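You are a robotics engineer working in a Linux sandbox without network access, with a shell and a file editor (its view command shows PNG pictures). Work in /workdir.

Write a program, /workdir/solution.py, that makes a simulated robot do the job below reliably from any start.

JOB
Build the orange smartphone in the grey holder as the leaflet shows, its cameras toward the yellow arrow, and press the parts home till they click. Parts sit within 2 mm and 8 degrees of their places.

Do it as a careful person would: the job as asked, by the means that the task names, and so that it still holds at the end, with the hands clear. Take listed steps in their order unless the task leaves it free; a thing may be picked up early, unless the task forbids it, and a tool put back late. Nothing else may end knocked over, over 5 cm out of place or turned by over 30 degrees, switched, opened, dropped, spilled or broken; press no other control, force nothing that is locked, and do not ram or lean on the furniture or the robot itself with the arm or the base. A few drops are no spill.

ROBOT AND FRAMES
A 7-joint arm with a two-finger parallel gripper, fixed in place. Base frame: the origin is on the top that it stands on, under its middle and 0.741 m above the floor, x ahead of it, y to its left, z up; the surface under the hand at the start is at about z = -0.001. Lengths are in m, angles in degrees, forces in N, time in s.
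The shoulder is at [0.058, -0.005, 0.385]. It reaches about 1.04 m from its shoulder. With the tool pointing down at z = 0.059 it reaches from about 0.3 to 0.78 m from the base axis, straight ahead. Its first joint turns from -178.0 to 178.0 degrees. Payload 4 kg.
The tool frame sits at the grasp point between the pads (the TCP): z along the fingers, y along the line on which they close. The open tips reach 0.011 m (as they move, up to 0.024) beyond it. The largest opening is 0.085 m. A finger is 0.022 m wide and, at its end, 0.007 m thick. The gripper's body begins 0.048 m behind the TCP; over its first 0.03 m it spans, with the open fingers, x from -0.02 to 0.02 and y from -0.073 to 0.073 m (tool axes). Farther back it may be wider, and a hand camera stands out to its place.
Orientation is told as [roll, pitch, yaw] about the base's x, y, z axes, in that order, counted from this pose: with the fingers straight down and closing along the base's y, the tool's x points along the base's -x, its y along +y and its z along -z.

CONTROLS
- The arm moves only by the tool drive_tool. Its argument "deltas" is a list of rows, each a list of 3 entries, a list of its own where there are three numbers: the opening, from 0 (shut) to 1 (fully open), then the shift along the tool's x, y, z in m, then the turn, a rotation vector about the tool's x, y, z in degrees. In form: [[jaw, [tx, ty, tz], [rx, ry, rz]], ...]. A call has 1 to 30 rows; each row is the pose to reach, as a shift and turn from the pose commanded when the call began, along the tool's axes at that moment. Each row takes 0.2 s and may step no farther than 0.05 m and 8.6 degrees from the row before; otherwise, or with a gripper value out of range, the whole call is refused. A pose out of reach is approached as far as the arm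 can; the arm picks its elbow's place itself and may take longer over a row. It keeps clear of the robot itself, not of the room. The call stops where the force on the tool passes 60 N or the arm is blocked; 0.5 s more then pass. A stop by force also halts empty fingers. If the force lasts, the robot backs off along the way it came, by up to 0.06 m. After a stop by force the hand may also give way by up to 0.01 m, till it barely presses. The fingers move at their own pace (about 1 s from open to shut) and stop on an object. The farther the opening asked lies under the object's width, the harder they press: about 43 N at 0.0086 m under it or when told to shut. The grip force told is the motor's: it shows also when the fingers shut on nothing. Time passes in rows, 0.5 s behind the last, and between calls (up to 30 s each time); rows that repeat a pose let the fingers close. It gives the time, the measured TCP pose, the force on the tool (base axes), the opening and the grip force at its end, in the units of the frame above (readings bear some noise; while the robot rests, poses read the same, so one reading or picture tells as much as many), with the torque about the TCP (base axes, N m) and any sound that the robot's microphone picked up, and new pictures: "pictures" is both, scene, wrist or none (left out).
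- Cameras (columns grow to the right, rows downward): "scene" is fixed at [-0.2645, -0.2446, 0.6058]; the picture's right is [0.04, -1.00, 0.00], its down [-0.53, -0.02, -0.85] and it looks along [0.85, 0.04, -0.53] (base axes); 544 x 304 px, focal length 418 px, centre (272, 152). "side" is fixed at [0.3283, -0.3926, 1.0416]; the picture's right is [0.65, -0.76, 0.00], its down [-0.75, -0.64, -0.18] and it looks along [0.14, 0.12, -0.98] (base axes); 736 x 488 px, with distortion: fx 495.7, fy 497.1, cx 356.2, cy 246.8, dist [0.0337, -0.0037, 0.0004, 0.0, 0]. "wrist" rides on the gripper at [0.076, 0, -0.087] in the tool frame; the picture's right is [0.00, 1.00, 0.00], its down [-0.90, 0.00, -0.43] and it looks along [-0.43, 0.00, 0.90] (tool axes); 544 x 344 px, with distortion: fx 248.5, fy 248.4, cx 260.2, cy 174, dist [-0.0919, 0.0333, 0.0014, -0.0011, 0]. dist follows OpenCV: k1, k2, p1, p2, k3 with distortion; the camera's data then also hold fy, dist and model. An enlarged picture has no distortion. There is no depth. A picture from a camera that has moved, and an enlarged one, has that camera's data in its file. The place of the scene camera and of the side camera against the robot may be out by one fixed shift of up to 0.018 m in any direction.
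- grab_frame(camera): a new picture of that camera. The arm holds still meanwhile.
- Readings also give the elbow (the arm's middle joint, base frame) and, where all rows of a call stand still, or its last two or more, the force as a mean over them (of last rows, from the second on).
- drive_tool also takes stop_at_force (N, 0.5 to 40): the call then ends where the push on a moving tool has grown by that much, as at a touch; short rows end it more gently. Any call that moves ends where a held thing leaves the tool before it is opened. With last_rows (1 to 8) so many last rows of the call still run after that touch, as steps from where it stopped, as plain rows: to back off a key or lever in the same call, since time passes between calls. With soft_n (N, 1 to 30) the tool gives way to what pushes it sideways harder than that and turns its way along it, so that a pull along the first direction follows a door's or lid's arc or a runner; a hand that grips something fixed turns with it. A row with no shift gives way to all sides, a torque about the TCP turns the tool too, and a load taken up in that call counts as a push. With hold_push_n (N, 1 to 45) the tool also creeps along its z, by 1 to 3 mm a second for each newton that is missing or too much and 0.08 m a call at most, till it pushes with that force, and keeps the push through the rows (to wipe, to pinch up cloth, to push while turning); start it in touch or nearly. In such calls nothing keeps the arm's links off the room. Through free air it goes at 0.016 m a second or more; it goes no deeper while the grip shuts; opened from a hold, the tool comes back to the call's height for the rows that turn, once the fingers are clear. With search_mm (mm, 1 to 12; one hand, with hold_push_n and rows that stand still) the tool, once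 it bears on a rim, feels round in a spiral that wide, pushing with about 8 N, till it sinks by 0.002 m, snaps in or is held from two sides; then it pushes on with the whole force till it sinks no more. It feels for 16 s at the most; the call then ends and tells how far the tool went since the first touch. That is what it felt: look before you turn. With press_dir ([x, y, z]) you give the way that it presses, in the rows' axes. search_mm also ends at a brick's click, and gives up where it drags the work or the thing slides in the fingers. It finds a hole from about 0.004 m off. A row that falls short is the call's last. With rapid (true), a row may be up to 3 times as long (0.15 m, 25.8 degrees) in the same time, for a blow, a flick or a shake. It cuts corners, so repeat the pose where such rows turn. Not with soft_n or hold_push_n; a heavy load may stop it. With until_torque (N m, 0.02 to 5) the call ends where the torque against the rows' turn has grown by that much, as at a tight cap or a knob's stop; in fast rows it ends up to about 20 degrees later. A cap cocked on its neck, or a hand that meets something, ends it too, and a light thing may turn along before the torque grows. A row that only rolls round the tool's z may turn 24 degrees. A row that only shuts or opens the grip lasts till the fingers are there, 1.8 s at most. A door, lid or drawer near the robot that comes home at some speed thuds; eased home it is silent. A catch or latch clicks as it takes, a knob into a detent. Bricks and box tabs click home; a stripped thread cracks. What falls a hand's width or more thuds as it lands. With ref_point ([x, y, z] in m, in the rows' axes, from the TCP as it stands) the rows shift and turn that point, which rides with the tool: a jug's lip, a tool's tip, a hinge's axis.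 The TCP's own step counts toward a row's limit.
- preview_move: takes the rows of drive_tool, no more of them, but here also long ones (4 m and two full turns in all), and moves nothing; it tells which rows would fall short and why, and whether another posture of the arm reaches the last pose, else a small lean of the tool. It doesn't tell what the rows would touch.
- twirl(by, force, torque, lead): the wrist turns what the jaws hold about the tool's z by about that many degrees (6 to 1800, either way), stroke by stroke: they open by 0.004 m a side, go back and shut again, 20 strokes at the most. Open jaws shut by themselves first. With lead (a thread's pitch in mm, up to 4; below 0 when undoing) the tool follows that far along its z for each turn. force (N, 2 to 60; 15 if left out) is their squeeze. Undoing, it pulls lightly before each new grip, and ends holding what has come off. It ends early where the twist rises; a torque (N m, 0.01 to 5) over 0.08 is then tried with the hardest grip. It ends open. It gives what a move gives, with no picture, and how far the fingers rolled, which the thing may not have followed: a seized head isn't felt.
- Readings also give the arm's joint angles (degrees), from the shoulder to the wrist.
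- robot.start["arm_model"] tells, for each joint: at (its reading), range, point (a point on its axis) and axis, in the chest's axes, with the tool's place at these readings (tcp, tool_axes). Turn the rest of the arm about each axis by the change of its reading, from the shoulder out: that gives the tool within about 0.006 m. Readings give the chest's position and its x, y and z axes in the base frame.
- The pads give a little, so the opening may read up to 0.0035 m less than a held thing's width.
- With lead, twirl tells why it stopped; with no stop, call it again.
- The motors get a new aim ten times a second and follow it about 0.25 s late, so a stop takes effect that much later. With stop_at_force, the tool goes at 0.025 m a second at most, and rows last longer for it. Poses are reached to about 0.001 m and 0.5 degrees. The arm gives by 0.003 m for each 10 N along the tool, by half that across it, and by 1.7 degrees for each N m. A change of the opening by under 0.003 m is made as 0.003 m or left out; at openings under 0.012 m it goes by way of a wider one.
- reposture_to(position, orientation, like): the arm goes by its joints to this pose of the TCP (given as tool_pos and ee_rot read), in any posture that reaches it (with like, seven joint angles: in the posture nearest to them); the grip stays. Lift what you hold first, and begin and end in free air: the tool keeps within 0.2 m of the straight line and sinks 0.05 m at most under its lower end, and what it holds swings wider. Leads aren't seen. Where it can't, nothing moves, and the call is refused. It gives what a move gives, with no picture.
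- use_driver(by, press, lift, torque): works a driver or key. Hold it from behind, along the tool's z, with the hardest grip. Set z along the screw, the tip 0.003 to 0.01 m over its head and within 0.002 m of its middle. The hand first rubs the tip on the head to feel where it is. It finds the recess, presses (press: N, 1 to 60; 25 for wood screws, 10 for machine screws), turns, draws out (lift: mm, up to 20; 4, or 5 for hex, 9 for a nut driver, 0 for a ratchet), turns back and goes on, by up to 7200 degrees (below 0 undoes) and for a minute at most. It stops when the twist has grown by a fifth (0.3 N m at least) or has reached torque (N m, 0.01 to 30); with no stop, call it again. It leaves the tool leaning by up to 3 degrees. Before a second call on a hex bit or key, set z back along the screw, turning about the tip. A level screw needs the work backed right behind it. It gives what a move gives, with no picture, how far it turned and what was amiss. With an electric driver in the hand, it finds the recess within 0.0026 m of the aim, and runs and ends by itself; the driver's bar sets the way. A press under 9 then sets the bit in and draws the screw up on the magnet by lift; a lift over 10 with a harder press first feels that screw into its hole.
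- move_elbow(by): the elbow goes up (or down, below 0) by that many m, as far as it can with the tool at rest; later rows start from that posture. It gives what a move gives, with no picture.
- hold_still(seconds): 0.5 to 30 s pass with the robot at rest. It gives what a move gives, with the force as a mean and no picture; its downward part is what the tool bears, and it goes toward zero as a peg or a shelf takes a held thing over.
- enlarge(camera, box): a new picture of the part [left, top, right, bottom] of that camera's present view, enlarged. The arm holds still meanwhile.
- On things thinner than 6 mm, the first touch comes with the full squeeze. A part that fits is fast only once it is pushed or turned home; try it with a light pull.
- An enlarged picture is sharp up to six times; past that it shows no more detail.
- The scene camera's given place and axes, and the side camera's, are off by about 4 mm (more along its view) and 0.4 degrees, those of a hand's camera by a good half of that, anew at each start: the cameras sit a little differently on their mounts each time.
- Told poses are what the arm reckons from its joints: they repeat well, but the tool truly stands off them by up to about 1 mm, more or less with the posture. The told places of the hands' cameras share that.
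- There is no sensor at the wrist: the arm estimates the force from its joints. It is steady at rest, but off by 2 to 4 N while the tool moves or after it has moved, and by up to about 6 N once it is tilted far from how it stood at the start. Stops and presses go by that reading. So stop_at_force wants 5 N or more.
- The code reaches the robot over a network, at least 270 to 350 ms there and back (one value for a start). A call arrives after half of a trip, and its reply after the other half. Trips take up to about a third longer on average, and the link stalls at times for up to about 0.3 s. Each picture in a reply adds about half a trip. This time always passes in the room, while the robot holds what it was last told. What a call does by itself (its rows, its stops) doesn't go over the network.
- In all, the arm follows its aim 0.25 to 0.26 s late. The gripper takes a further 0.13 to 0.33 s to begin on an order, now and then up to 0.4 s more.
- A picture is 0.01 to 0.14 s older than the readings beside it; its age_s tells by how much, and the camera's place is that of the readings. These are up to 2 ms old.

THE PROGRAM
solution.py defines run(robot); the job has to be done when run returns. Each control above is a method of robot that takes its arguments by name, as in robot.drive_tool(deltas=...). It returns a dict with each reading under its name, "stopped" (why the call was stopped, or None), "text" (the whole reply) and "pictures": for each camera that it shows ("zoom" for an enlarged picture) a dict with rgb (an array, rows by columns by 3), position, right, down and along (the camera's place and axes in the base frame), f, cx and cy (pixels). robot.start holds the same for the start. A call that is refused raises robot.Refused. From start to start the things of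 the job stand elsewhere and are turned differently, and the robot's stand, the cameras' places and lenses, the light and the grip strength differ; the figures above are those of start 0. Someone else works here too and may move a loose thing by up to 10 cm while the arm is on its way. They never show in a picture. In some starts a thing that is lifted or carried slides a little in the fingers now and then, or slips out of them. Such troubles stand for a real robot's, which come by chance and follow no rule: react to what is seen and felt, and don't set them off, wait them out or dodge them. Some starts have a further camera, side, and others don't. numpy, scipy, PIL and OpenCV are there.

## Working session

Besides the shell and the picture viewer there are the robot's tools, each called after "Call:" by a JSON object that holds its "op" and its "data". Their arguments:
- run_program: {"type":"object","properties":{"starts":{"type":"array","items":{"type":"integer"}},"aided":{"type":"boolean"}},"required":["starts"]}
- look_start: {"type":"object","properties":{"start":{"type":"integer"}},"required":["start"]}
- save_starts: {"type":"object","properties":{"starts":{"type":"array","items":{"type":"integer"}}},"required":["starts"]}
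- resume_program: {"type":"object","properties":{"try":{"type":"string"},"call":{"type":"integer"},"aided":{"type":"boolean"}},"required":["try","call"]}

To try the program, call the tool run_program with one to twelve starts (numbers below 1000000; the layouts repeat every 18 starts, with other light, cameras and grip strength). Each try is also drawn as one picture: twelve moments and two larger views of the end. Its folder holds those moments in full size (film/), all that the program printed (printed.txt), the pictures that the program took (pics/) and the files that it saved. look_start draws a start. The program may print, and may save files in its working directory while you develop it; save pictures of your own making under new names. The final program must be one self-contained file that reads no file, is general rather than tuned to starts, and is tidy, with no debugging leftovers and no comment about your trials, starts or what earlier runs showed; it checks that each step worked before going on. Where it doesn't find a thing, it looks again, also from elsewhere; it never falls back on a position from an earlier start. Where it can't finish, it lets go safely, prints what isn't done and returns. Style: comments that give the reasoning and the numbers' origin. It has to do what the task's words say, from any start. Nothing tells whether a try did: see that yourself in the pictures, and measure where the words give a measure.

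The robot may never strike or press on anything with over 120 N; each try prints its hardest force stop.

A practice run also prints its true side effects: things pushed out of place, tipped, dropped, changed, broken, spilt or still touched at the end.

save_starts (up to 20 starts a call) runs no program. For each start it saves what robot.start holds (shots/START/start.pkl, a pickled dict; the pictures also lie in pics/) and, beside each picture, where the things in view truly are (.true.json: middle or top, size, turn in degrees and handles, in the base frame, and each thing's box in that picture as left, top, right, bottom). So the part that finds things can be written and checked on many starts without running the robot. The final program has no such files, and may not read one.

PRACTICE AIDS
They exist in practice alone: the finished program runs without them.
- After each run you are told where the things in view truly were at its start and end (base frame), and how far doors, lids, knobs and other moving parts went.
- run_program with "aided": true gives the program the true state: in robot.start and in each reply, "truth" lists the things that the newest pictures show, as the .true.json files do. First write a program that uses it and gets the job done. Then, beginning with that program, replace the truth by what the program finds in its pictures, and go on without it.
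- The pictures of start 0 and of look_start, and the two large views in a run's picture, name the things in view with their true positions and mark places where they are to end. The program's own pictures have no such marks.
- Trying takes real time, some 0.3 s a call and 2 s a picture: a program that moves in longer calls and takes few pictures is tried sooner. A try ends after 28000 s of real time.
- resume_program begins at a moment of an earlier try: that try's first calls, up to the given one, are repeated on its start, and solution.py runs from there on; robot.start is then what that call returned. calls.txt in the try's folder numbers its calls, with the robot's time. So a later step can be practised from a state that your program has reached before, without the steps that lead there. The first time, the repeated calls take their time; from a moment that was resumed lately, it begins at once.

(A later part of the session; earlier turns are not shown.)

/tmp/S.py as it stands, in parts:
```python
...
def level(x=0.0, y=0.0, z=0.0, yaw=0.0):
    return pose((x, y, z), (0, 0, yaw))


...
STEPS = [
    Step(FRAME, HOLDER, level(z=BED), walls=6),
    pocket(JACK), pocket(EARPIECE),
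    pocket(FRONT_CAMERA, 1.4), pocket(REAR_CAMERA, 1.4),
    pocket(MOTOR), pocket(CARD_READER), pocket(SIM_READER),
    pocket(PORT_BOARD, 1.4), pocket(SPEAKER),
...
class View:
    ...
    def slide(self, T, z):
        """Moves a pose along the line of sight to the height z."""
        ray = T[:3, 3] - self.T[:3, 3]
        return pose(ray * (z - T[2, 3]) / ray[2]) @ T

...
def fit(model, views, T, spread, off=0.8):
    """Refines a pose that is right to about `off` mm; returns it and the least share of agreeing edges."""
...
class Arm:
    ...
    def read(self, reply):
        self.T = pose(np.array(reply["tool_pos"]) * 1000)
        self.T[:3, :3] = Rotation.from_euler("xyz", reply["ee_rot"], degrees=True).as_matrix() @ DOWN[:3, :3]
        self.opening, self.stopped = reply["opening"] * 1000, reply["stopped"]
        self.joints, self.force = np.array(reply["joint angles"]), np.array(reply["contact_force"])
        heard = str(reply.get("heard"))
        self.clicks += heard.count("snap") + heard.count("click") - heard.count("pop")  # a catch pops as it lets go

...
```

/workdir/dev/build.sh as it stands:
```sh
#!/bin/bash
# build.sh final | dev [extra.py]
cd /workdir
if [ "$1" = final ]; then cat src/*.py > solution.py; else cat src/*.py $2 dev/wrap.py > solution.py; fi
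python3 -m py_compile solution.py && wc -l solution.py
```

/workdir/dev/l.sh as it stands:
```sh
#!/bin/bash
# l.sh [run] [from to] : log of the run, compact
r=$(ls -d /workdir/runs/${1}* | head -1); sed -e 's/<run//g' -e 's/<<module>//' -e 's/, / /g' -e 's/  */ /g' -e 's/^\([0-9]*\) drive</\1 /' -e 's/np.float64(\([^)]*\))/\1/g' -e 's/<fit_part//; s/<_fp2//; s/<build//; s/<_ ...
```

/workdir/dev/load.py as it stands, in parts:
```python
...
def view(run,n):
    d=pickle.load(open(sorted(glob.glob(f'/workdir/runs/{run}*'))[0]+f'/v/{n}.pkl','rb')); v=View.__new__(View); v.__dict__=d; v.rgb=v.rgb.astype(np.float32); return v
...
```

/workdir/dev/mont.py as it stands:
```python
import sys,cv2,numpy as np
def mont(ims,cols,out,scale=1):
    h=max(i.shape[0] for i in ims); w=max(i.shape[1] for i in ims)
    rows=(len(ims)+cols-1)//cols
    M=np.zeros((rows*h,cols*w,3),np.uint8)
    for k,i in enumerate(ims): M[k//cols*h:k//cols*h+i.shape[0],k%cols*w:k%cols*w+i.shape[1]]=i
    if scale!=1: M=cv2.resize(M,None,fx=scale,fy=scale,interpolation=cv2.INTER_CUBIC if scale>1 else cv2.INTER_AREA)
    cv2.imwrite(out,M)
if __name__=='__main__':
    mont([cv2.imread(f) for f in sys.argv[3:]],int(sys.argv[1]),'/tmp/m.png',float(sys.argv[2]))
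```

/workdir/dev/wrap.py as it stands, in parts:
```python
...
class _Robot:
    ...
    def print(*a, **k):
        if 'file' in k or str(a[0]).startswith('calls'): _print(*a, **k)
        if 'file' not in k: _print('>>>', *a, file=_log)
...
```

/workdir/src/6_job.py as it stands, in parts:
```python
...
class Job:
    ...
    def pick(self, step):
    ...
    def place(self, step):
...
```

```bash
cd /workdir && cat src/5_bench.py
```

```text
# ----------------------------------------------------------------- the bench

MAT, STAND = 3.8, 7.0  # a mat's thickness, and the height of the stands that carry the parts on it
SURVEY = 310.0  # the TCP's height for looking round, above the leaflets
CARRY = 72.0  # the TCP's height above the table on the way, clear of the finished phone
LIKELY, SURE = 0.45, 0.7  # the least score of a thing that is partly hidden, and the most that another thing gets
TILE = 130.0  # so much of the table shows the smallest part well enough in one picture
CELL, REACH = 1.5, 800  # the size of a cell in the map of the table, and how many there are to each side
FLAT = (2, 2, 0.01, 0.1, 0.1, 5)  # how far off the pose of a level thing at a known height may be
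AFAR = (4, 4, 1.5, 0.1, 0.1, 5)  # the same for a level thing seen from high up, whose size tells little of its height
LEVEL = (4, 4, 4, 0.1, 0.1, 5)  # the same for a level thing seen from close by
FREE = (6, 6, 6, 8, 8, 5)  # the same for a thing that lies anyhow
# Points on the outside of the hand and its camera, and of the wrist behind them, in the tool's axes.
HULL = np.array([(93, 0, -93), (80, 25, -85), (80, -25, -85), (-51, 0, -78), (45, 0, -150), (-45, 0, -150)]
                + [(0, side * y, z) for side in (1, -1) for y, z in ((45, -20), (70, -55), (45, -150))])
WRIST = np.array([(0, y, z) for y in (-55, 55) for z in (-230, -310, -390)])
# What a wide view shows at a pixel: bare table; that or the kit's mats; that or anything that they surround.
BARE, FLOORING, LOW = range(3)


def floor_masks(view):
    """The table is the commonest colour with little red in it; the mats have still less."""
    tint = hue(cv2.blur(view.rgb, (3, 3)))[0]
    cool = tint[(tint[..., 0] < -0.1) & (tint[..., 1] > tint[..., 2] + 0.08)]
    table = np.median(cool, axis=0) if len(cool) else np.array([-0.3, 0.2, 0.1])
    bare = (norm(tint - table, axis=2) < 0.11).astype(np.uint8)
    plain = cv2.morphologyEx(bare | (tint[..., 0] < table[0]), cv2.MORPH_OPEN, np.ones((5, 5)))
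    return cv2.medianBlur(bare, 3), cv2.morphologyEx(plain, cv2.MORPH_CLOSE, np.ones((19, 19))), binary_fill_holes(plain)


class Bench:
    """Finds things, and keeps track of where they are and where there is room."""

    def __init__(self, robot, arm):
        self.robot, self.arm = robot, arm
        self.at = {}  # the latest pose of each thing whose place is known
        self.last = {}  # where each lost part was last
        self.fallen = set()  # the parts that may not be face up
        self.shapes = {}  # the shape that each part shows
        self.stands = {}  # boxes round the stands that parts were taken from
        self.mirages = []  # (part, pose) where a closer look did not find it
        self.overviews = []  # (wide view, its three masks)
        self.table = 0.0
        self.mats = np.zeros((2 * REACH + 1,) * 2)  # a map of the table; positive where the latest views show a mat

    def shape(self, part):
        return self.shapes.get(part, part)

    def note(self, part, shape, T):
        """The kit is laid out the way round that it goes in, so of like turns the one nearest to the holder's is taken."""
        if shape.folds:
            askew = yaw_of(T) - yaw_of(self.at[HOLDER])
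            turn = wrap(askew, 360 / shape.folds) - askew
        elif tilt_of(T) > 10:  # a round part that leans is to be taken across its level diameter
            turn = np.degrees(np.arctan2(T[2, 1], T[2, 0]))
        else:  # and a level one square to the stands near it, or the fingers might take its own stand along
            nearest = min((box[0] for box in self.fixtures()), key=lambda P: apart(P, T))
            turn = (yaw_of(nearest) - yaw_of(T)) * (shape is part)
        self.at[part], self.shapes[part] = T @ level(yaw=turn), shape

    def lose(self, part, T):
        self.at.pop(part, None)
        self.last[part] = T

    def find_holder(self):
        """The fixed cameras suggest where the holder is and the hand's camera confirms it."""
        def suggestions():
            for camera in sorted(set(self.robot.start["pictures"]) - {"wrist"}):
                view = View(self.robot.grab_frame(camera=camera)["pictures"][camera])
                yield from (s.T for s in spot(view, HOLDER, level(450, 0, self.table), 850)[:2] if s.score > 0.3)
            for bearing, distance in itertools.product((0, -40, 40, -80, 80), (400, 650)):
                yield level(yaw=bearing) @ level(distance, 0, self.table)

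        for guess in suggestions():
            for sighting in spot(self.oversee(guess[:3, 3]), HOLDER, guess, 250, spread=(5, 5, 10, 0.1, 0.1, 5)):
                if sighting.score > 0.5:
                    self.at[HOLDER], self.table = flattened(sighting.T), sighting.T[2, 3]
                    return
        raise Trouble("the holder is not in sight")

    def oversee(self, point):
        """Takes a wide view from high above a point, or from as near to that as the arm gets."""
        arm = self.arm
        out = point[:2] - arm.shoulder[:2]
        place = arm.shoulder[:2] + out * np.clip(norm(out), 300, 670) / norm(out)
        arm.jaw = 0
        arm.travel(arm.upright(*place, SURVEY, np.copysign(90, arm.joints[6])), SURVEY)
        view = arm.look()
        self.chart(view)
        return view

    def chart(self, view):
        masks = floor_masks(view)
        self.overviews.append((view, masks))
        mats = cv2.morphologyEx((masks[FLOORING] > masks[BARE]).astype(np.uint8), cv2.MORPH_OPEN,
                                cv2.getStructuringElement(cv2.MORPH_ELLIPSE, (13, 13)))
        (column, row), n = (view.T[:2, 3] / CELL).astype(int), 220
        points = lattice(level(column * CELL, row * CELL), n, CELL, self.table + MAT / 2)
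        votes = cv2.remap(2.0 * mats - 1, view.pixels(points).astype(np.float32), None, cv2.INTER_LINEAR)
        window = self.mats[REACH + row - n:REACH + row + n + 1, REACH + column - n:REACH + column + n + 1]
        window += 0.6 * view.shows(points) * (votes - window)

    def tiles(self, near, half):
        """Enlarged pictures of the table round the holder, outward from `near`, each with the pose of its middle."""
        tiles = carry(self.at[HOLDER], [(x * TILE, y * TILE, 0) for x in range(-3, 4) for y in (-2, -1, 0, 1)])
        tiles = [near] + [t for t in tiles if norm(t[:2] - near[:2]) > 30]
        while tiles:
            # The hand stays where it is for as long as that gives a good view of some tile.
            offsets = abs(carry(inv(self.arm.T), tiles))
            handy = (offsets[:, 0] < 55) & (offsets[:, 1] < 210) & (self.arm.T[2, 3] > SURVEY - 10)
            k = np.argmin(norm(tiles - near, axis=1) - 1000 * handy)
            tile = tiles.pop(k)
            if not handy[k]:
                try:
                    self.oversee(tile)
                except Trouble as trouble:
                    print(f"{trouble}; looking elsewhere")
                    continue
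            middle = level(*tile[:2], self.table + 6, yaw_of(self.arm.T))
            yield self.arm.look(carry(middle, [(x, y, 0) for x in (-half, half) for y in (-half, half)])), middle

    def survey(self, parts):
        """Looks over the table until each of the parts has been seen clearly."""
        best = dict.fromkeys(sorted(parts, key=lambda part: -part.size.prod()), LIKELY)
        half = TILE / 2 + 20 + 0.7 * min(part.size.max() for part in parts)
        for view, middle in self.tiles(self.at[HOLDER][:3, 3], half):
            for sighting in (s for part in best if best[part] < SURE for s in spot(view, part, middle, half + 15, spread=AFAR)):
                part, z = sighting.shape, np.clip(sighting.T[2, 3], self.table, self.table + MAT + STAND)
                T = view.slide(flattened(sighting.T), z)
                # Screws, pockets and chips look like small parts, and these like each other.
                unsure = [p for p in parts if best[p] < SURE or p.size.max() < 30]
                if not self.may_lie_at(T, LOW) or part.size.max() < 30 and not self.vacant(T[:3, 3], 0, *unsure):
                    continue
                rivals = [p for p in parts if p is part or p in self.at and apart(self.at[p], T) < 6]
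                score, bar = sighting.seen_in(view), max(best[p] for p in rivals)
                if score < max(bar - 0.1, 0.3) or bar > 0.85:
                    continue
                close = self.arm.look(carry(T, part.corners(16)))
                score = max([s.seen_in(close) for s in spot(close, part, T, 5, 8, AFAR)], default=0)
                if score > bar:
                    for rival in rivals:
                        best[rival] = LIKELY
                        self.at.pop(rival, None)
                    best[part] = score
                    self.note(part, part, T)
            if min(best.values()) >= SURE:
                return

    def may_lie_at(self, T, layer):
        """Rules out the pictures on the leaflets, and with FLOORING also other people's things."""
        return self.seen_against(T[None, :3, 3], layer).max() > 0 or apart(T, self.at[HOLDER]) < 100

    def credit(self, part, shape, T):
        """How far a sighting is to be believed, going by where it is."""
        # The top of another thing may look like the part; any patch of one colour may look like its plain back.
        patches = [(P @ level(face.x, face.y), face.w * face.h) for thing, P in self.at.items()
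                   if thing is not part and apart(T, P) < 100 and (thing in (HOLDER, FRAME) or not self.covered(thing))
                   for face in (thing.faces[:1] if shape is part and thing is not HOLDER else thing.faces)]
        if shape is not part:
            patches += [(P @ level(*np.add(low, high) / 2), np.subtract(high, low)[:2].prod()) for P, low, high in self.fixtures()]
        twin = any(apart(T, P) < 5 and 0.35 < area / shape.size.prod() < 2 for P, area in patches)
        misled = sum(p is part and apart(T, P) < 5 for p, P in self.mirages)
        return self.may_lie_at(T, LOW if shape is part else FLOORING) * 0.55 ** twin * 0.85 ** misled

    def search(self, part):
        """Finds a lost part, however it lies. What might be it is enlarged and read, outward from where it was."""
        near, half = self.last.get(part, self.at[HOLDER]), TILE / 2 + 12 + 0.7 * part.size.max()
        best, read = Sighting(0.4, None, None), []
        self.fallen.add(part)
        for k, (view, middle) in enumerate(self.tiles(near[:3, 3], half)):
            on_holder = apart(middle, self.at[HOLDER]) < half + 60
            hints = [s.T for z in (0, BED)[:1 + on_holder] for shape in [part] + part.overturned
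                     for s in spot(view, shape, raised(middle, z), half + 15, spread=AFAR)
                     if s.score > (0.25 if shape is part else 0.45) and self.credit(part, shape, self.land(view, s.T)) > 0.6]
            hints += [T for T in blobs(view, part, middle, half) if apart(T, self.at[HOLDER]) > 30
                      and self.credit(part, part.overturned[0], self.land(view, T)) > 0.6 and self.vacant(T[:3, 3], 2, HOLDER)]
            for T in [self.land(view, T) for T in hints]:
                if best.score < 0.65 and not any(apart(T, P) < 6 for P in read):
                    read.append(T)
                    close = self.arm.look(carry(T, part.corners(16)))
                    for sighting in self.readings(part, close, T, 6 + part.size.max() / 8):
                        P = self.land(close, flattened(sighting.T))
                        score = sighting.score * self.credit(part, sighting.shape, P) * (1 - apart(P, near) / 2000)
                        if score > best.score:
                            best = Sighting(score, P, sighting.shape)
            if best.score > (0.65 if k < 4 else 0.55):
                break
        if best.T is None:
            raise Trouble(f"the {part.name} is not in sight")
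        self.note(part, part, best.T)  # how it lies is left to a closer look
        if best.shape is part and best.score > SURE:
            self.fallen.discard(part)

    def land(self, view, T):
        """Moves a pose along the line of sight onto whatever is known to be there."""
        ray = np.array([view.slide(T, self.table + z) for z in np.arange(36.5, -1, -1)])
        return ray[np.argmax(self.depths(ray[:, :3, 3], None) > 0)]

    def readings(self, part, view, T, radius):
        """How a part may lie within `radius` of T, going by one picture; the likeliest way comes first."""
        low = flattened(self.land(view, T))
        heights = {3 * round(z / 3) for z in (T[2, 3], low[2, 3], self.table + MAT + STAND)}
        flat = [view.slide(flattened(T), z) for z in heights]
        leaning = [raised(low, 4) @ level(yaw=yaw) @ pose(turn=(0, tilt, 0)) for yaw in range(0, 360, 45)
                   for tilt in (20, 40, 58) if np.sin(np.radians(tilt)) * part.size.min() < BED]
        found = []
        # A plain shape also fits the outline of the part face up, so it has to fit much better.
        ways = [([part], flat + [T] * int(tilt_of(T) > 3), FREE, 1), ([part], leaning, FREE, 0.9),
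                (part.overturned[:1], flat, FREE, 0.8), (part.overturned[1:], flat, LEVEL, 0.78)]
        for shapes, guesses, spread, weight in ways if part in self.fallen else ways[:2]:
            if not any(s.score > SURE and s.shape is part for s in found):
                found += [Sighting(s.score * weight, s.T, shape) for shape in shapes for guess in guesses
                          for s in spot(view, shape, guess, radius, spread=spread)[:1]
                          if shape is not part or part not in self.fallen or shows_face(view, part, s.T)]
        return sorted((s for s in found if s.score > LIKELY), key=lambda s: -s.score)

    def examine(self, part):
        """Measures a loose part from close by, however it lies and whatever it lies on; returns the view."""
        arm, T = self.arm, self.at[part]
        self.lose(part, T)
        view = arm.look(carry(T, part.corners(16)))
        found = self.readings(part, view, T, 16)
        if not found:
            self.mirages.append((part, T))
            raise Trouble(f"the {part.name} is not where it was")
        T, shape = found[0].T, found[0].shape
        if shape is part and tilt_of(T) > 10 and part.size.max() < 30:
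            # In one picture a small thing's tilt looks like its mirror image; a second picture tells them apart.
            here = arm.T
            arm.move(arm.within_reach(pose(45 * flattened(here)[:3, 0]) @ here))
            views = [view, arm.look(carry(T, part.corners(16)))]
            arm.move(here)
            T = max((fit(part, views, s.T, FREE, 2) for s in found[:8] if s.shape is part), key=lambda f: f[1])[0]
        if shape is not part:  # a bare outline tells little of the distance
            T = flattened(fit(shape, [view], self.land(view, flattened(T)), FLAT, 2)[0])
        # The tilt of a small thing is uncertain: it counts only if it lifts a corner noticeably.
        elif np.ptp(carry(T, shape.corners())[::2, 2]) < 1.5 or tilt_of(T) < 1.5:
            T = flattened(fit(shape, [view], flattened(T), LEVEL)[0])
            T = view.slide(T, max(T[2, 3], self.table))
            self.fallen.discard(part)
        if shape in part.overturned[1:]:
            T, shape = on_side(view, part, shape, T), part
        self.note(part, shape, T)
        return view

    def fixtures(self):
        return [(self.at[HOLDER], low, high) for low, high in HOLDER_BOXES] + list(self.stands.values())

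    def covered(self, part):
        return self.overlap(carry(self.at[part], [(0, 0, part.height)]), part) > 0

    def depths(self, points, but):
        """How far each point would have to rise to be clear of the table, the mats and all things but one."""
        column, row = np.clip(points[:, :2] / CELL + REACH + 0.5, 0, 2 * REACH).astype(int).T
        depths = self.table + MAT * (self.mats[row, column] > 0) - points[:, 2]
        boxes = self.fixtures() + [self.shape(thing).box(T, 0.3) for thing, T in self.at.items() if thing not in (HOLDER, but)]
        span = norm(np.ptp(points, axis=0)) + 110
        for T, low, high in boxes:
            if norm(T[:2, 3] - points[0, :2]) < span:
                q = carry(inv(T), points)
                over = ((q[:, :2] > low[:2]) & (q[:, :2] < high[:2])).all(1) & (tilt_of(T) < 50 or q[:, 2] > low[2])
                sunk = T is self.at.get(FRAME) and np.max([face.depth(q[over]) for face in FRAME.faces[2:]], 0) > 1
                depths[over] = np.maximum(depths[over], high[2] - (RIM - FLOOR) * sunk - q[over, 2])
        return depths

    def overlap(self, points, but):
        return self.depths(points, but).max()

    def vacant(self, points, margin, *but):
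        """Whether points, seen from above, are `margin` clear of all known things but some."""
        return np.all([(abs(carry(inv(flattened(T)), points)[..., :2]) > self.shape(thing).size / 2 + margin).any(-1)
                       for thing, T in self.at.items() if thing not in but], 0)

    def seen_against(self, points, layer):
        """For each wide view, 1 where it shows a point against that layer, -1 against anything else, 0 if not at all."""
        votes = []
        for view, masks in self.overviews:
            column, row = np.moveaxis(np.clip(view.pixels(points), 0, view.shape - 1).round().astype(int), -1, 0)
            votes.append(view.shows(points) * (2 * masks[layer][row, column].astype(int) - 1))
        return np.array(votes)

    def bare(self, points, but=None):
        return (self.seen_against(points, BARE).sum(0) > 0) & self.vacant(points, 3, but)

    def doubts(self, T):
        """How many points of the hand would be where the camera has not seen through to the table."""
        return (self.seen_against(carry(T, HULL), LOW).max(0) < 1).sum()

    def roomy(self, T, but):
        """Whether a hand that leans far has only low things under it, and only flooring where it comes close."""
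        points = carry(T, np.vstack([HULL, WRIST]))
        below, heights = points * (1, 1, 0) + (0, 0, self.table), points[:, 2] - self.table
        return (((self.seen_against(below, LOW).max(0) > 0) | (heights > 280))
                & ((self.seen_against(below, FLOORING).max(0) > 0) | (heights > 50))
                & (self.bare(below, but) | (heights > MAT + STAND + 10))).all()
```

```bash
cd /workdir && echo '{"tries":10,"real":2700,"calls":1500}' > dev/cfg.json && dev/build.sh dev && dev/l.sh 045_start37 738 790 | cut -c1-220
```

```text
1820 solution.py
738 press<seat_part 2 t 1514.9 [551.7 -210.7 51.1] [0.3 0.1 -146.4] F [-3.0 1.9 5.3] o 0.0 31.1 
739 press<seat_part 2 t 1516.1 [551.9 -210.7 50.9] [0.4 0.1 -146.5] F [-4.1 1.5 10.4] o 0.0 30.9 
740 press<seat_part 2 t 1517.3 [551.6 -210.7 50.6] [0.6 0.2 -146.4] F [-3.5 1.7 14.8] o 0.0 30.8 
741 press<seat_part 2 t 1518.5 [551.7 -210.7 50.5] [0.6 0.2 -146.4] F [-4.6 2.3 18.6] o 0.0 31.1 
742 press<seat_part 2 t 1519.7 [551.4 -210.5 49.7] [0.8 0.2 -146.5] F [-6.8 0.6 22.7] o 0.0 31.3 {heard: snap}
743 press<seat_part 2 t 1520.9 [551.4 -210.5 49.6] [0.9 0.3 -146.4] F [-6.8 1.0 26.2] o 0.0 31.0 
744 press<seat_part 7 t 1523.1 [551.6 -210.3 58.5] [0.2 0.1 -146.4] F [-1.3 0.2 -1.3] o 0.0 28.9 
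745 follow<travel<travel<look_down_on 8 t 1525.5 [487.0 -252.2 121.7] [-0.3 0.1 -146.4] F [0.1 1.2 0.8] o 0.0 29.3 [-39 47 -13 95 14 40 52] 
746 look<look_down_on<audit {box: [113 0 406 185]}
 # fit locate frame [746] [524.84 -227.59 17.86 -56.46 0.0] d [-0.03 -0.17 0.0 0.08 0.0]
747 look<audit<attempt {box: [233 136 324 193]}
 # RES ====== narrow bracket call 747 real 1790
 # RES plan narrow bracket 0 [640.4 -348.14 2.44 -59.66 0.0] (w 52.6 yaw -90 shift 0.0 lean 0 foot 0 turn 0 doubts 0)
748 follow<travel<travel<approach 12 t 1532.1 [640.3 -349.1 66.1] [0.2 0.1 -149.9] F [-1.0 -0.5 -0.8] o 82.8 0.1 [-35 72 -12 46 12 63 56] 
749 look<examine<g<approach<pick {box: [186 135 324 223]}
 # readings 749 [(0.93 0 [639.87 -349.91 0.65 -60.31 3.0]) (0.93 0 [639.87 -349.91 0.66 -60.31 3.0])]
 # RES examine 749 0 [639.87 -349.91 0.65 -60.31 3.0]
 # RES plan narrow bracket 0 [639.87 -349.91 0.65 -60.31 3.0] (w 52.6 yaw -90 shift 0.0 lean 0 foot 0 turn tip2 doubts 0)
750 follow<pick 7 t 1535.5 [639.8 -350.7 25.2] [-1.8 -0.3 -150.4] F [-1.9 -1.8 -0.3] o 58.0 0.0 
751 touch<pick 22 {stop_at_force: 6.0} t 1538.5 [640.6 -350.7 17.9] [-1.7 -0.3 -150.4] F [-1.7 0.7 2.5] o 58.0 0.1 row 11 
752 jog<settle<pick 6 t 1540.5 [640.1 -350.5 20.0] [-1.8 -0.3 -150.4] F [-2.2 0.1 -1.6] o 58.0 0.0 
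753 grip<pick 1 t 1541.9 [640.1 -350.5 20.0] [-1.8 -0.3 -150.4] F [-2.3 -0.1 -1.5] o 54.0 0.0 
754 grip<pick 1 t 1543.3 [640.1 -350.5 20.2] [-1.8 -0.3 -150.4] F [-2.2 0.0 -1.4] o 52.7 39.8 
755 pick<attempt 10 t 1546.1 [640.2 -350.6 65.6] [-1.8 -0.3 -150.4] F [-2.1 -0.2 0.2] o 52.7 39.5 
756 follow<travel<lay_aside 8 t 1550.2 [694.0 -295.6 66.9] [-0.1 2.4 -154.7] F [-1.8 -0.4 -1.1] o 52.7 40.1 [-29 74 -11 40 10 65 48] 
757 follow<move<travel<lay_aside 4 t 1551.8 [694.6 -295.2 28.4] [0.0 2.5 -155.1] F [-1.2 -1.0 -1.7] o 52.7 39.6 [-29 78 -11 39 10 62 47] 
758 touch<lay_aside 25 {stop_at_force: 6.0} t 1556.4 [694.9 -295.2 14.8] [0.0 2.5 -155.1] F [-0.5 0.4 1.0] o 52.7 39.7 row 19 
759 grip<let_go<lay_aside 1 t 1557.8 [693.8 -295.1 14.4] [0.0 2.5 -155.1] F [-0.3 -0.7 1.0] o 56.3 0.0 
760 let_go<lay_aside 5 t 1559.5 [694.5 -295.9 28.3] [0.0 2.5 -155.1] F [0.5 0.9 -0.6] o 56.3 0.0 
 # RES ====== narrow bracket call 760 real 1815
 # RES plan narrow bracket 0 [695.83 -294.75 -4.53 -65.07 0.42] (w 52.6 yaw -90 shift 0.0 lean 0 foot 0 turn 0 doubts 4)
761 follow<travel<travel<approach 6 t 1561.7 [695.8 -294.4 65.9] [0.1 0.0 -155.2] F [-0.8 0.6 -0.7] o 82.4 0.0 [-27 76 -10 36 10 69 46] 
762 look<examine<g<approach<pick {box: [191 134 324 217]}
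 # readings 762 [(0.83 0 [695.18 -295.33 -7.81 -65.09 2.96]) (0.8 0 [696.65 -295.01 -5.18 -65.17 0.81])]
 # fit examine narrow bracket [762] [696.24 -294.96 -5.98 -64.99 0.14] d [0.11 1.12 1.84] [-0.13 -0. 0.1 ] share 0.92
 # RES examine 762 0 [696.24 -294.96 -5.98 -64.99 0.0]
 # RES plan narrow bracket 0 [696.24 -294.96 -5.98 -64.99 0.0] (w 52.6 yaw -90 shift 2.8 lean 0 foot 0 turn 0 doubts 3)
763 follow<pick 7 t 1565.0 [693.4 -296.3 18.3] [0.1 0.1 -154.7] F [-0.9 0.1 -0.6] o 57.6 0.0 
764 touch<pick 22 {stop_at_force: 6.0} t 1567.8 [693.4 -296.4 13.3] [0.0 0.0 -154.6] F [-2.4 -1.0 1.2] o 57.6 0.5 row 10 
 # fit pick narrow bracket [762] [696.37 -295.11 -5.87 -64.99 0.13] d [0.19 0. 0. ] [-0.13 0.01 -0. ] share 0.93
765 jog<settle<pick 8 t 1570.2 [693.5 -296.1 13.9] [0.1 0.1 -154.7] F [-0.2 -0.2 -1.5] o 57.6 0.0 
766 jog<settle<pick 6 t 1572.2 [693.5 -296.2 14.4] [0.1 0.1 -154.7] F [0.4 -2.2 -0.1] o 57.6 0.1 
767 grip<pick 1 t 1573.7 [693.6 -296.2 14.4] [0.1 0.1 -154.7] F [0.2 -2.2 -0.2] o 54.4 0.0 
768 grip<pick 1 t 1575.0 [693.7 -296.3 14.7] [0.1 0.1 -154.7] F [0.3 -2.2 0.0] o 52.4 34.0 
769 pick<attempt 10 t 1577.8 [693.4 -296.7 65.0] [0.1 0.1 -154.7] F [-2.0 -2.3 -1.3] o 52.4 33.7 
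770 follow<travel<travel<place 13 t 1581.2 [481.0 -255.5 67.1] [-0.1 -0.1 -146.4] F [-1.3 0.3 -0.5] o 52.4 40.6 [-38 52 -10 97 15 32 52] 
771 follow<move<travel<travel 4 t 1582.8 [480.2 -257.3 53.9] [0.2 0.3 -145.9] F [-0.8 -0.1 0.0] o 52.4 40.8 [-38 54 -10 97 16 30 52] 
772 look<place<attempt {box: [148 134 365 271]}
 # spot narrow bracket 772 [(0.8 [483.22 -255.14 33.65 -56.33 0.7]) (0.75 [483.62 -255.72 33.65 -56.17 0.69])] 0.0s
 # RES hold 772 [-0.17 0.86 -0.07] [ 0.37 0.4 -0.43] o 52.4
 # fit locate frame [772] [525.12 -227.13 17.86 -56.34 0.0] d [-0.23 0.49 0.0 0.12 0.0]
773 jog<place 9 t 1586.6 [480.4 -257.4 47.3] [0.3 0.3 -146.0] F [-1.2 -0.2 0.8] o 52.4 40.8 
774 jog<settle<place 9 t 1589.2 [480.3 -256.5 47.1] [0.3 0.3 -145.9] F [0.2 0.0 -0.1] o 52.4 40.1 
775 jog<settle<place 9 t 1591.8 [480.5 -256.6 47.1] [0.3 0.3 -146.0] F [-0.3 0.4 -0.9] o 52.4 39.9 
776 look<place<attempt {box: [142 137 371 282]}
 # spot narrow bracket 776 [(0.8 [483.53 -254.47 26.85 -56.32 0.47]) (0.75 [483.93 -255.06 26.85 -56.16 0.51])] 0.0s
 # RES hold 776 [-0.18 0.85 -0.07] [ 0.17 0.34 -0.32] o 52.4
 # fit locate frame [776] [524.89 -227.07 17.86 -55.89 0.0] d [-0.18 -0.16 0.0 0.44 0.0]
777 jog<place 9 t 1595.5 [480.8 -257.3 47.0] [-0.1 -0.1 -145.5] F [-0.5 -0.5 -0.7] o 52.4 39.8 
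778 look<place<attempt {box: [141 137 371 283]}
 # spot narrow bracket 778 [(0.78 [483.54 -254.97 26.72 -55.8 0.53]) (0.72 [484.04 -255.68 26.72 -55.71 0.5])] 0.0s
 # RES hold 778 [-0.33 0.87 -0.07] [ 0.55 0.19 -0.29] o 52.4
 # fit locate frame [778] [524.84 -227.39 17.86 -56.36 0.0] d [0.24 -0.21 0.0 -0.47 0.0]
779 jog<place 9 t 1599.2 [481.0 -256.5 47.3] [0.4 -0.5 -146.3] F [0.4 0.1 0.3] o 52.4 40.5 
780 jog<settle<place 9 t 1601.8 [480.0 -257.8 46.9] [0.4 -0.6 -146.3] F [-2.1 0.6 0.5] o 52.4 40.3 
781 jog<settle<place 9 t 1604.4 [480.3 -257.3 46.7] [0.4 -0.6 -146.3] F [-1.1 0.2 1.4] o 52.4 40.5 
782 look<place<attempt {box: [139 136 371 283]}
 # spot narrow bracket 782 [(0.8 [483.13 -255.33 26.39 -56.59 0.31]) (0.76 [483.54 -255.95 26.39 -56.5 0.4])] 0.0s
 # RES hold 782 [-0.21 0.91 -0.07] [ 0.84 0.21 -0.3 ] o 52.4
 # fit locate frame [782] [524.41 -226.9 17.86 -56.19 0.0] d [-0.65 -0.08 0.0 0.16 0.0]
783 jog<place 9 t 1608.1 [480.0 -256.9 46.6] [0.4 -0.5 -146.2] F [-2.8 -2.2 0.7] o 52.4 40.0 
784 look<place<attempt {box: [139 137 371 283]}
 # spot narrow bracket 784 [(0.73 [482.82 -254.9 26.3 -56.46 0.14]) (0.71 [483.25 -255.54 26.3 -56.31 0.24])] 0.0s
 # RES hold 784 [-0.24 0.88 -0.07] [ 0.36 0.35 -0.26] o 52.4
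 # fit locate frame [784] [524.52 -226.73 17.86 -56.03 0.0] d [-0.08 0.18 0.0 0.16 0.0]
785 jog<place 9 t 1611.9 [481.2 -256.4 46.8] [0.4 -0.5 -146.2] F [-0.4 -0.3 0.8] o 52.4 40.3 
786 jog<settle<place 9 t 1614.5 [481.0 -256.2 46.9] [0.4 -0.4 -146.2] F [1.6 1.7 -0.8] o 52.4 40.3 
787 jog<settle<place 9 t 1617.0 [479.4 -257.6 46.4] [0.4 -0.5 -146.3] F [0.2 0.3 0.5] o 52.4 40.6 
788 jog<settle<place 9 t 1619.7 [480.6 -255.8 47.0] [0.5 -0.4 -146.2] F [0.5 0.6 -2.5] o 52.4 40.2 
789 jog<settle<place 9 t 1622.2 [479.7 -257.0 46.9] [0.4 -0.5 -146.3] F [-1.5 -0.8 -0.3] o 52.4 40.6 
790 jog<settle<place 9 t 1624.8 [479.7 -256.8 46.9] [0.4 -0.6 -146.2] F [-0.5 0.0 0.0] o 52.4 40.3 
```

```bash
cd /workdir && cat dev/build.sh && ls dev && cat dev/hs.py && sed -n 1,200p dev/log.py 2>/dev/null | head -120
```

```text
#!/bin/bash
# build.sh final | dev [extra.py]
cd /workdir
if [ "$1" = final ]; then cat src/*.py > solution.py; else cat src/*.py $2 dev/wrap.py > solution.py; fi
python3 -m py_compile solution.py && wc -l solution.py
a.py
aud.py
b.py
base.py
build.sh
cases.py
cfg.json
close.py
code.sh
conf.py
cpl.py
crops.py
e1.py
e16.txt
e2.py
e3.py
e4.py
fing.py
hand.py
hb.py
hs.py
l.sh
lg.sh
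load.py
loc.py
masks.py
mont.py
pb.py
recon.py
reg.py
resid.py
s.py
sub.py
sv.py
t.py
v.sh
vis.py
w.sh
wrap.py
x0.py
x1.py
x10.py
x11.py
x12.py
x13.py
x14.py
x15.py
x16.py
x2.py
x3.py
x4.py
x5.py
x6.py
x7.py
x8.py
x9.py
import sys,glob,re,numpy as np,collections
R=collections.defaultdict(list)
for r in sorted(sum([glob.glob(f'/workdir/runs/{a}*') for a in sys.argv[1:]],[])):
    H=None
    for l in open(r+'/log.txt'):
        l=re.sub(r'np.float64\(([^)]*)\)',r'\1',l)
        if m:=re.search(r'# RES ====== (.*) call (\d+)',l): part=m[1];H=None;call=m[2]
        elif m:=re.search(r"# RES plan .*'yaw', (\S+),",l): yaw=np.radians(float(m[1]))
        elif m:=re.search(r'RES hold \d+ \[([^]]*)\]',l): H=np.array(m[1].split(),float)
        elif H is not None and (m:=re.search(r'RES inspect .*(\[.*\])',l)):
            c=-np.array([np.cos(yaw),np.sin(yaw)]); v=np.array(eval(m[1]))  # toward the camera
            R[part].append((H[:2]@c,v[:2]@c,v[:2]@(c[::-1]*(1,-1))))
            if abs(H[:2]@c)>.65 or np.linalg.norm(v[:2])>.85 and part!='frame': print(r[14:],call,part[:9],np.round(R[part][-1],1))
            H=None
for p,v in R.items():
    v=np.array(v); print('%-12s'%p[:12],len(v),'med',np.median(v,0).round(2),'sd',v.std(0).round(2),'corr %.2f'%np.corrcoef(v[:,0],v[:,1])[0,1])
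```

```bash
cd /workdir && cat dev/load.py dev/hand.py dev/cpl.py; sed -n 1,60p dev/wrap.py
```

```text
import glob,sys,types,pickle,json,time
sys.path.insert(0,'/workdir/dev')
from mont import mont
open('/tmp/S.py','w').write(''.join(open(f).read() for f in sorted(glob.glob('/workdir/src/*.py'))))
sys.path.insert(0,'/tmp')
from S import *
np.set_printoptions(precision=2,suppress=True,linewidth=200)
def show(T): return np.r_[T[:3,3],yaw_of(T),tilt_of(T)].round(1)
def truth(i):
    T={}
    for f in glob.glob(f'/workdir/shots/{i}/pics/*.true.json'):
        for t in json.load(open(f))['things']: T[t['name']]=t
    return T
def view(run,n):
    d=pickle.load(open(sorted(glob.glob(f'/workdir/runs/{run}*'))[0]+f'/v/{n}.pkl','rb')); v=View.__new__(View); v.__dict__=d; v.rgb=v.rgb.astype(np.float32); return v
def overlay(v,items,scale=2):
    im=cv2.resize(np.ascontiguousarray(v.rgb[...,::-1].astype(np.uint8)),None,fx=scale,fy=scale,interpolation=cv2.INTER_CUBIC)
    for model,T in items:
        P=carry(T,edges_of(model,T,v.T[:3,3])[0])
        for p in v.pixels(P)[v.shows(P)]: cv2.circle(im,tuple(int(round(((x+.5)*scale-.5)*16)) for x in p),14,(0,255,255),-1,cv2.LINE_AA,4)
    return im
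from load import *
import re,collections
M={s.part.name:s.part for s in STEPS}; R=collections.defaultdict(list); ims=[]
for r in sorted(glob.glob(f'/workdir/runs/{sys.argv[1]}*')):
    L=open(r+'/log.txt').read().replace('<_look2','')
    for m in re.finditer(r"look<place.*\n.*spot ([a-z ]*) (\d+) \[\([\d.]+, '(\[[^\]]*\]).*\n.*RES hold \d+ \[(.*?)\] \[(.*?)\]",L):
        v=view(r.split('/')[-1],int(m[2])); T=level(*eval(m[3])[:4]); part=M[m[1]]
        T2,s=fit(part,[v],T,(2,2,.01,.5,.5,2),.3); l=likeness(v,part,T2)
        R[part.name].append((s,l,*np.array(m[4].split()+m[5].split(),float)))
        if s*l<.55 and len(ims)<6 and len(R[part.name])%2: 
            c=v.pixels(T2[:3,3]).astype(int)*2; ims.append((255*(overlay(v,[(part,T2)])/255)**.6).astype(np.uint8)[c[1]-130:c[1]+130,c[0]-110:c[0]+110]); print(r[-7:],m[2],part.name)
for k,a in R.items(): a=np.array(a); print(f'{k[:12]:12}',len(a),'share',np.percentile(a[:,0],[0,50]),'like',np.percentile(a[:,1],[0,50]),'rms',np.sqrt((a[:,2:]**2).mean(0)))
if ims: mont(ims,6,'/tmp/m.png',1)
import sys,glob,re,numpy as np,collections
D=collections.defaultdict(list);F=collections.defaultdict(list);N=collections.defaultdict(list)
for r in sorted(glob.glob(f'/workdir/runs/{sys.argv[1]}*')):
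    part=None;inplace=False;k=0
    for l in open(r+'/log.txt'):
        if m:=re.search(r'# RES ====== (.*) call',l): part=m[1];k=0
        elif m:=re.match(r'\d+ (\S+)',l):
            inplace=m[1].startswith('look<_look2<place') or ('look' in m[1] and '<place' in m[1])
            if inplace: k+=1
            if 'jog' in m[1] and 'place' in m[1]:
                F[part].append(eval(re.search(r' F (\[[^]]*\])',l)[1]))
            if 'grip<let_go<place' in m[1]: N[part].append(k)
        elif inplace and k>2 and (m:=re.search(r'fit locate .* d (\[.*\])',l)): D[part].append(eval(m[1]))
for p in F:
    d=np.array(D[p]).reshape(-1,5);f=np.array(F[p])
    print('%-22s n%3d rms'%(p,len(d)),np.sqrt((d**2).mean(0))[[0,1,3]].round(2) if len(d) else '','Fxy>2.5: %.2f'%(np.linalg.norm(f[:,:2],axis=1)>2.5).mean(),'looks',N[p])

# ---- DEV WRAPPER
import pickle, sys, time, traceback, os
np.set_printoptions(precision=2, suppress=True, linewidth=200)
_log = open('log.txt', 'w', buffering=1); _N = [0]; TRUTH = {}
def show(T): return str(np.r_[T[:3, 3], yaw_of(T), tilt_of(T)].round(2).tolist())
def dbg(*a): print('   #', *a, file=_log)
class _Robot:
    def __init__(s, r):
        s._r = r; s.start = r.start; s.Refused = r.Refused
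        for t in r.start.get('truth') or []: TRUTH[t['name']] = t
    def __getattr__(s, n):
        def call(**k):
            _N[0] += 1
            if _N[0] > CFG.get('calls', 9e9) or time.time() - _T0 > CFG.get('real', 9e9): raise SystemExit('limit')
            who = '<'.join(f.name for f in traceback.extract_stack()[::-1][1:7] if f.name not in ('command', '_drive2', '_pick2'))
            try: r = getattr(s._r, n)(**k)
            except s.Refused as e: print(_N[0], n, who, 'REFUSED', e, file=_log); raise
            for t in r.get('truth') or []: TRUTH[t['name']] = t
            o = {a: b for a, b in k.items() if a not in ('deltas', 'camera', 'position', 'orientation', 'like')}
            if 'tool_pos' in r:
                extra = {a: b for a, b in r.items() if a not in s.start and a not in ('truth', 'pictures') and 'mean' not in a and 'joints allow' not in a and 'stopped' not in a}
                odd = [l for l in r['text'].split('\n') if l.split(':')[0] not in r and not l.startswith('stopped')]
                if odd: extra['TEXT'] = odd
                print(_N[0], who, len(k.get('deltas', [])), o or '', 't', r['time'], (np.array(r['tool_pos']) * 1000).round(1).tolist(), r['ee_rot'], 'F', r['contact_force'], 'o', round(r['opening'] * 1000, 1), r['gripper_force'],
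                      np.round(r['joint angles']).astype(int).tolist() if 'travel' in who else '', (r['stopped'] or '')[11:50], extra or '', file=_log)
            else: print(_N[0], who, o, file=_log)
            return r
        return call
os.makedirs('v', exist_ok=True)
_look = Arm.look
def _look2(s, *a, **k):
    v = _look(s, *a, **k); v.n = _N[0]; v.tool = s.T
    d = dict(v.__dict__); d['rgb'] = np.clip(v.rgb + .5, 0, 255).astype(np.uint8); pickle.dump(d, open(f'v/{v.n}.pkl', 'wb'))
    return v
Arm.look = _look2
def draw(v, model, T):
    if not hasattr(v, 'im'): v.im = np.ascontiguousarray(np.clip(v.rgb[..., ::-1], 0, 255).astype(np.uint8))
    P = carry(T, edges_of(model, T, v.T[:3, 3])[0])
    for p in v.pixels(P)[v.shows(P)]: cv2.circle(v.im, tuple(int(round(x * 16)) for x in p), 10, (0, 255, 255), -1, cv2.LINE_AA, 4)
    cv2.putText(v.im, str(getattr(v, 'n', 0)), (4, 18), 0, .6, (255, 0, 255), 2); cv2.imwrite(f'v/{getattr(v, "n", 0)}.jpg', v.im)
_fit = fit
def fit(model, views, T, *a, **k):
    R, share = _fit(model, views, T, *a, **k)
    who = traceback.extract_stack()[-2].name
    if who != 'spot':
        dbg('fit', who, model.name, [getattr(v, 'n', 0) for v in views], show(R), 'd', (inv(T) @ R)[:3, 3], turn_of(inv(T) @ R), 'share %.2f' % share)
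        for v in views: draw(v, model, R)
    return R, share
_spot = spot
def spot(view, model, *a, **k):
    t = time.process_time(); S = _spot(view, model, *a, **k)
    if S and S[0].score > .25 and not any(f.name in ("survey", "find_holder", "search", "readings", "audit") for f in traceback.extract_stack()): dbg('spot', model.name, getattr(view, 'n', 0), [(round(float(s.score), 2), show(s.T)) for s in S[:2]], '%.1fs' % (time.process_time() - t)); draw(view, model, S[0].T)
    return S
def _wrap(cls, name, after):
    f = getattr(cls, name)
    def g(s, *a, **k):
        r = f(s, *a, **k); after(s, r, *a); return r
    setattr(cls, name, g)
_wrap(Job, 'plan', lambda s, h, step: dbg('RES plan', step.part.name, ([step.part] + step.part.overturned).index(s.bench.shape(step.part)), show(s.at[step.part]), h and ('w', h.grip.width, 'yaw', round(yaw_of(h.grip.T)), 'shift', round(float(h.grip.shift), 1), 'lean', h.grip.lean, 'foot 0', 'turn', 0 if h.direct else f'tip{h.release:.0f}', 'doubts', int(s.bench.doubts(s.at[step.part] @ h.grip.T)))))
```

```bash
cd /workdir && cat > dev/hz.py <<'EOF'
from load import *
import re,collections
M={s.part.name:s.part for s in STEPS}; R=collections.defaultdict(list)
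for r in sorted(sum([glob.glob(f'/workdir/runs/{a}*') for a in sys.argv[1:]],[])):
    L=open(r+'/log.txt').read().replace('<_look2','')
    last=None
    for m in re.finditer(r"look<place.*\n.*spot ([a-z ]*) (\d+) \[\([\d.]+, '(\[[^\]]*\]).*\n.*RES hold \d+ \[(.*?)\] \[(.*?)\]",L):
        n=int(m[2])
        if last and last[0]==m[1] and n-last[1]<25: continue
        last=(m[1],n)
        v=view(r.split('/')[-1],n); T=level(*eval(m[3])[:4]); part=M[m[1]]
        T1,s1=fit(part,[v],T,(2,2,.01,.5,.5,2),.3)
        T2,s2=max((fit(part,[v],v.slide(T1,T1[2,3]+dz),(2,2,2,.5,.5,2),.3) for dz in (0,-1.5)),key=lambda f:f[1])
        R[part.name].append((T2[2,3]-T1[2,3],s2-s1,r[14:],n))
for k,a in R.items():
    z=np.array([x[0] for x in a]); med=np.median(z); sd=1.5*np.median(abs(z-med))
    print(f'{k[:12]:12}',len(a),'med %.2f sd %.2f'%(med,sd),[(x[2][1:3]+'/'+x[2][9:],x[3],round(float(x[0]),1),round(float(x[1]),2)) for x in a if abs(x[0]-med)>max(2.5*sd,.6)])
EOF
cd dev && time python3 hz.py 040 045
```

```text
frame        25 med -0.46 sd 0.18 [('40/2', 120, -1.2, 0.16)]
headphone ja 26 med -0.13 sd 0.25 [('40/13', 860, -1.1, -0.01), ('45/23', 200, -0.9, 0.01), ('45/37', 373, -1.2, 0.01), ('45/37', 902, 0.8, 0.03)]
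earpiece     24 med -0.49 sd 0.51 [('40/8', 197, -2.5, 0.1), ('45/37', 163, -2.4, 0.12), ('45/37', 189, -2.1, 0.17)]
front camera 22 med -0.12 sd 0.59 []
rear camera  24 med -0.37 sd 0.62 []
vibration mo 22 med -1.21 sd 0.50 [('40/2', 304, -2.6, 0.0)]
memory card  23 med 0.35 sd 0.24 [('40/0', 336, -1.0, 0.0), ('40/15', 375, -0.4, 0.02)]
sim reader   22 med 0.10 sd 0.49 []
loudspeaker  22 med 0.44 sd 0.23 []
charging por 21 med -0.42 sd 0.36 []
main board   21 med 0.52 sd 0.38 []
large shield 23 med -0.23 sd 0.21 [('40/2', 532, -1.0, 0.0), ('40/8', 578, 0.4, 0.01)]
small shield 21 med -0.46 sd 0.61 [('40/8', 618, -2.1, 0.06), ('45/30', 562, -2.3, 0.18)]
battery      21 med 0.28 sd 0.26 [('40/15', 629, -0.5, 0.0)]
wide bracket 20 med 0.14 sd 0.22 [('45/31', 612, 0.8, 0.1)]
narrow brack 27 med -0.02 sd 0.56 [('45/37', 772, -1.7, 0.04), ('45/37', 802, -1.7, 0.03)]
orange cover 17 med -0.79 sd 0.19 [('40/3', 1076, -3.2, 0.31)]
fingerprint  18 med -1.01 sd 0.49 []
camera glass 18 med -0.43 sd 0.63 [('40/8', 924, -2.2, 0.05), ('45/23', 793, 1.2, -0.01)]
real	0m7.996s
user	0m7.766s
sys	0m0.213s
```

```bash
cd /workdir && cat > dev/hz2.py <<'EOF'
from load import *
import re,collections
name=sys.argv[1]; part={s.part.name:s.part for s in STEPS}[name]
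for r in sorted(sum([glob.glob(f'/workdir/runs/{a}*') for a in sys.argv[2:]],[])):
    L=open(r+'/log.txt').read().replace('<_look2','')
    for seg in L.split('RES ====== ')[1:]:
        if not seg.startswith(name): continue
        g=re.findall(r"\n(\d+) grip<pick.* t \S+ \[(.*?)\].* o (\S+) (\S+)",seg)
        t=re.findall(r"\n(\d+) touch<pick.* t \S+ \[(.*?)\].* o (\S+) (\S+)",seg)
        tr=re.findall(r"\n(\d+) follow<travel<travel<place.* o (\S+) (\S+)",seg)
        ms=list(re.finditer(r"look<place.*\n.*spot ([a-z ]*) (\d+) \[\(([\d.]+), '(\[[^\]]*\]).*\n.*RES hold \d+ \[(.*?)\] \[(.*?)\]",seg))
        if not ms or not g: continue
        zs=[]
        for m in ms[:3]:
            v=view(r.split('/')[-1],int(m[2])); T=level(*eval(m[4])[:4])
            T1,s1=fit(part,[v],T,(2,2,.01,.5,.5,2),.3)
            T2,s2=max((fit(part,[v],v.slide(T1,T1[2,3]+dz),(2,2,2,.5,.5,2),.3) for dz in (0,-1.5)),key=lambda f:f[1])
            zs.append(T2[2,3]-T1[2,3])
        ins=re.findall(r'RES inspect .*(\[.*\])',seg)
        print(r[14:].replace('_start','/'),g[-1][0],'above touch %.1f'%(eval(g[-1][1])[2]-eval(t[-1][1])[2]) if t else '-',g[-1][2:],tr[0][2] if tr else '',ms[0][3],'hold',ms[0][5].split()[1],'dz',np.round(zs,1),ins[0] if ins else '')
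EOF
cd dev && python3 hz2.py "narrow bracket" 039 040 045 | sed "s/np.float64//g; s/'//g"
```

```text
(no output)
```

```bash
cd /workdir && grep -a -A3 -E "^(768|764|770) " runs/045_start37/log.txt | cut -c1-200 | head -8; cat dev/l.sh
```

```text
764 drive<touch<pick<fit_part<_fp2 22 {'stop_at_force': 6.0} t 1567.8 [693.4, -296.4, 13.3] [0.0, 0.0, -154.6] F [-2.4, -1.0, 1.2] o 57.6 0.5  row 10: the force on the tool changed b 
   # fit pick narrow bracket [762] [696.37, -295.11, -5.87, -64.99, 0.13] d [0.19 0.   0.  ] [-0.13  0.01 -0.  ] share 0.93
765 drive<jog<settle<pick<fit_part 8  t 1570.2 [693.5, -296.1, 13.9] [0.1, 0.1, -154.7] F [-0.2, -0.2, -1.5] o 57.6 0.0   
766 drive<jog<settle<pick<fit_part 6  t 1572.2 [693.5, -296.2, 14.4] [0.1, 0.1, -154.7] F [0.4, -2.2, -0.1] o 57.6 0.1   
--
768 drive<grip<pick<fit_part<_fp2 1  t 1575.0 [693.7, -296.3, 14.7] [0.1, 0.1, -154.7] F [0.3, -2.2, 0.0] o 52.4 34.0   
769 drive<pick<fit_part<_fp2<attempt 10  t 1577.8 [693.4, -296.7, 65.0] [0.1, 0.1, -154.7] F [-2.0, -2.3, -1.3] o 52.4 33.7   
770 drive<follow<travel<travel<place 13  t 1581.2 [481.0, -255.5, 67.1] [-0.1, -0.1, -146.4] F [-1.3, 0.3, -0.5] o 52.4 40.6 [-38, 52, -10, 97, 15, 32, 52]  
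#!/bin/bash
# l.sh [run] [from to] : log of the run, compact
r=$(ls -d /workdir/runs/${1}* | head -1); sed -e 's/<run//g' -e 's/<<module>//' -e 's/, / /g' -e 's/  */ /g' -e 's/^\([0-9]*\) drive</\1 /' -e 's/np.float64(\([^)]*\))/\1/g' -e 's/<fit_part//; s/<_fp2//; s/<build//; s/<_look2//; s/<g / /; s/: the force on the tool changed b//' -e "s/'//g" $r/log.txt | awk -v a=${2:-0} -v b=${3:-99999} '/^[0-9]+ /{n=$1} n+0>=a && n+0<=b' | cut -c1-190
```

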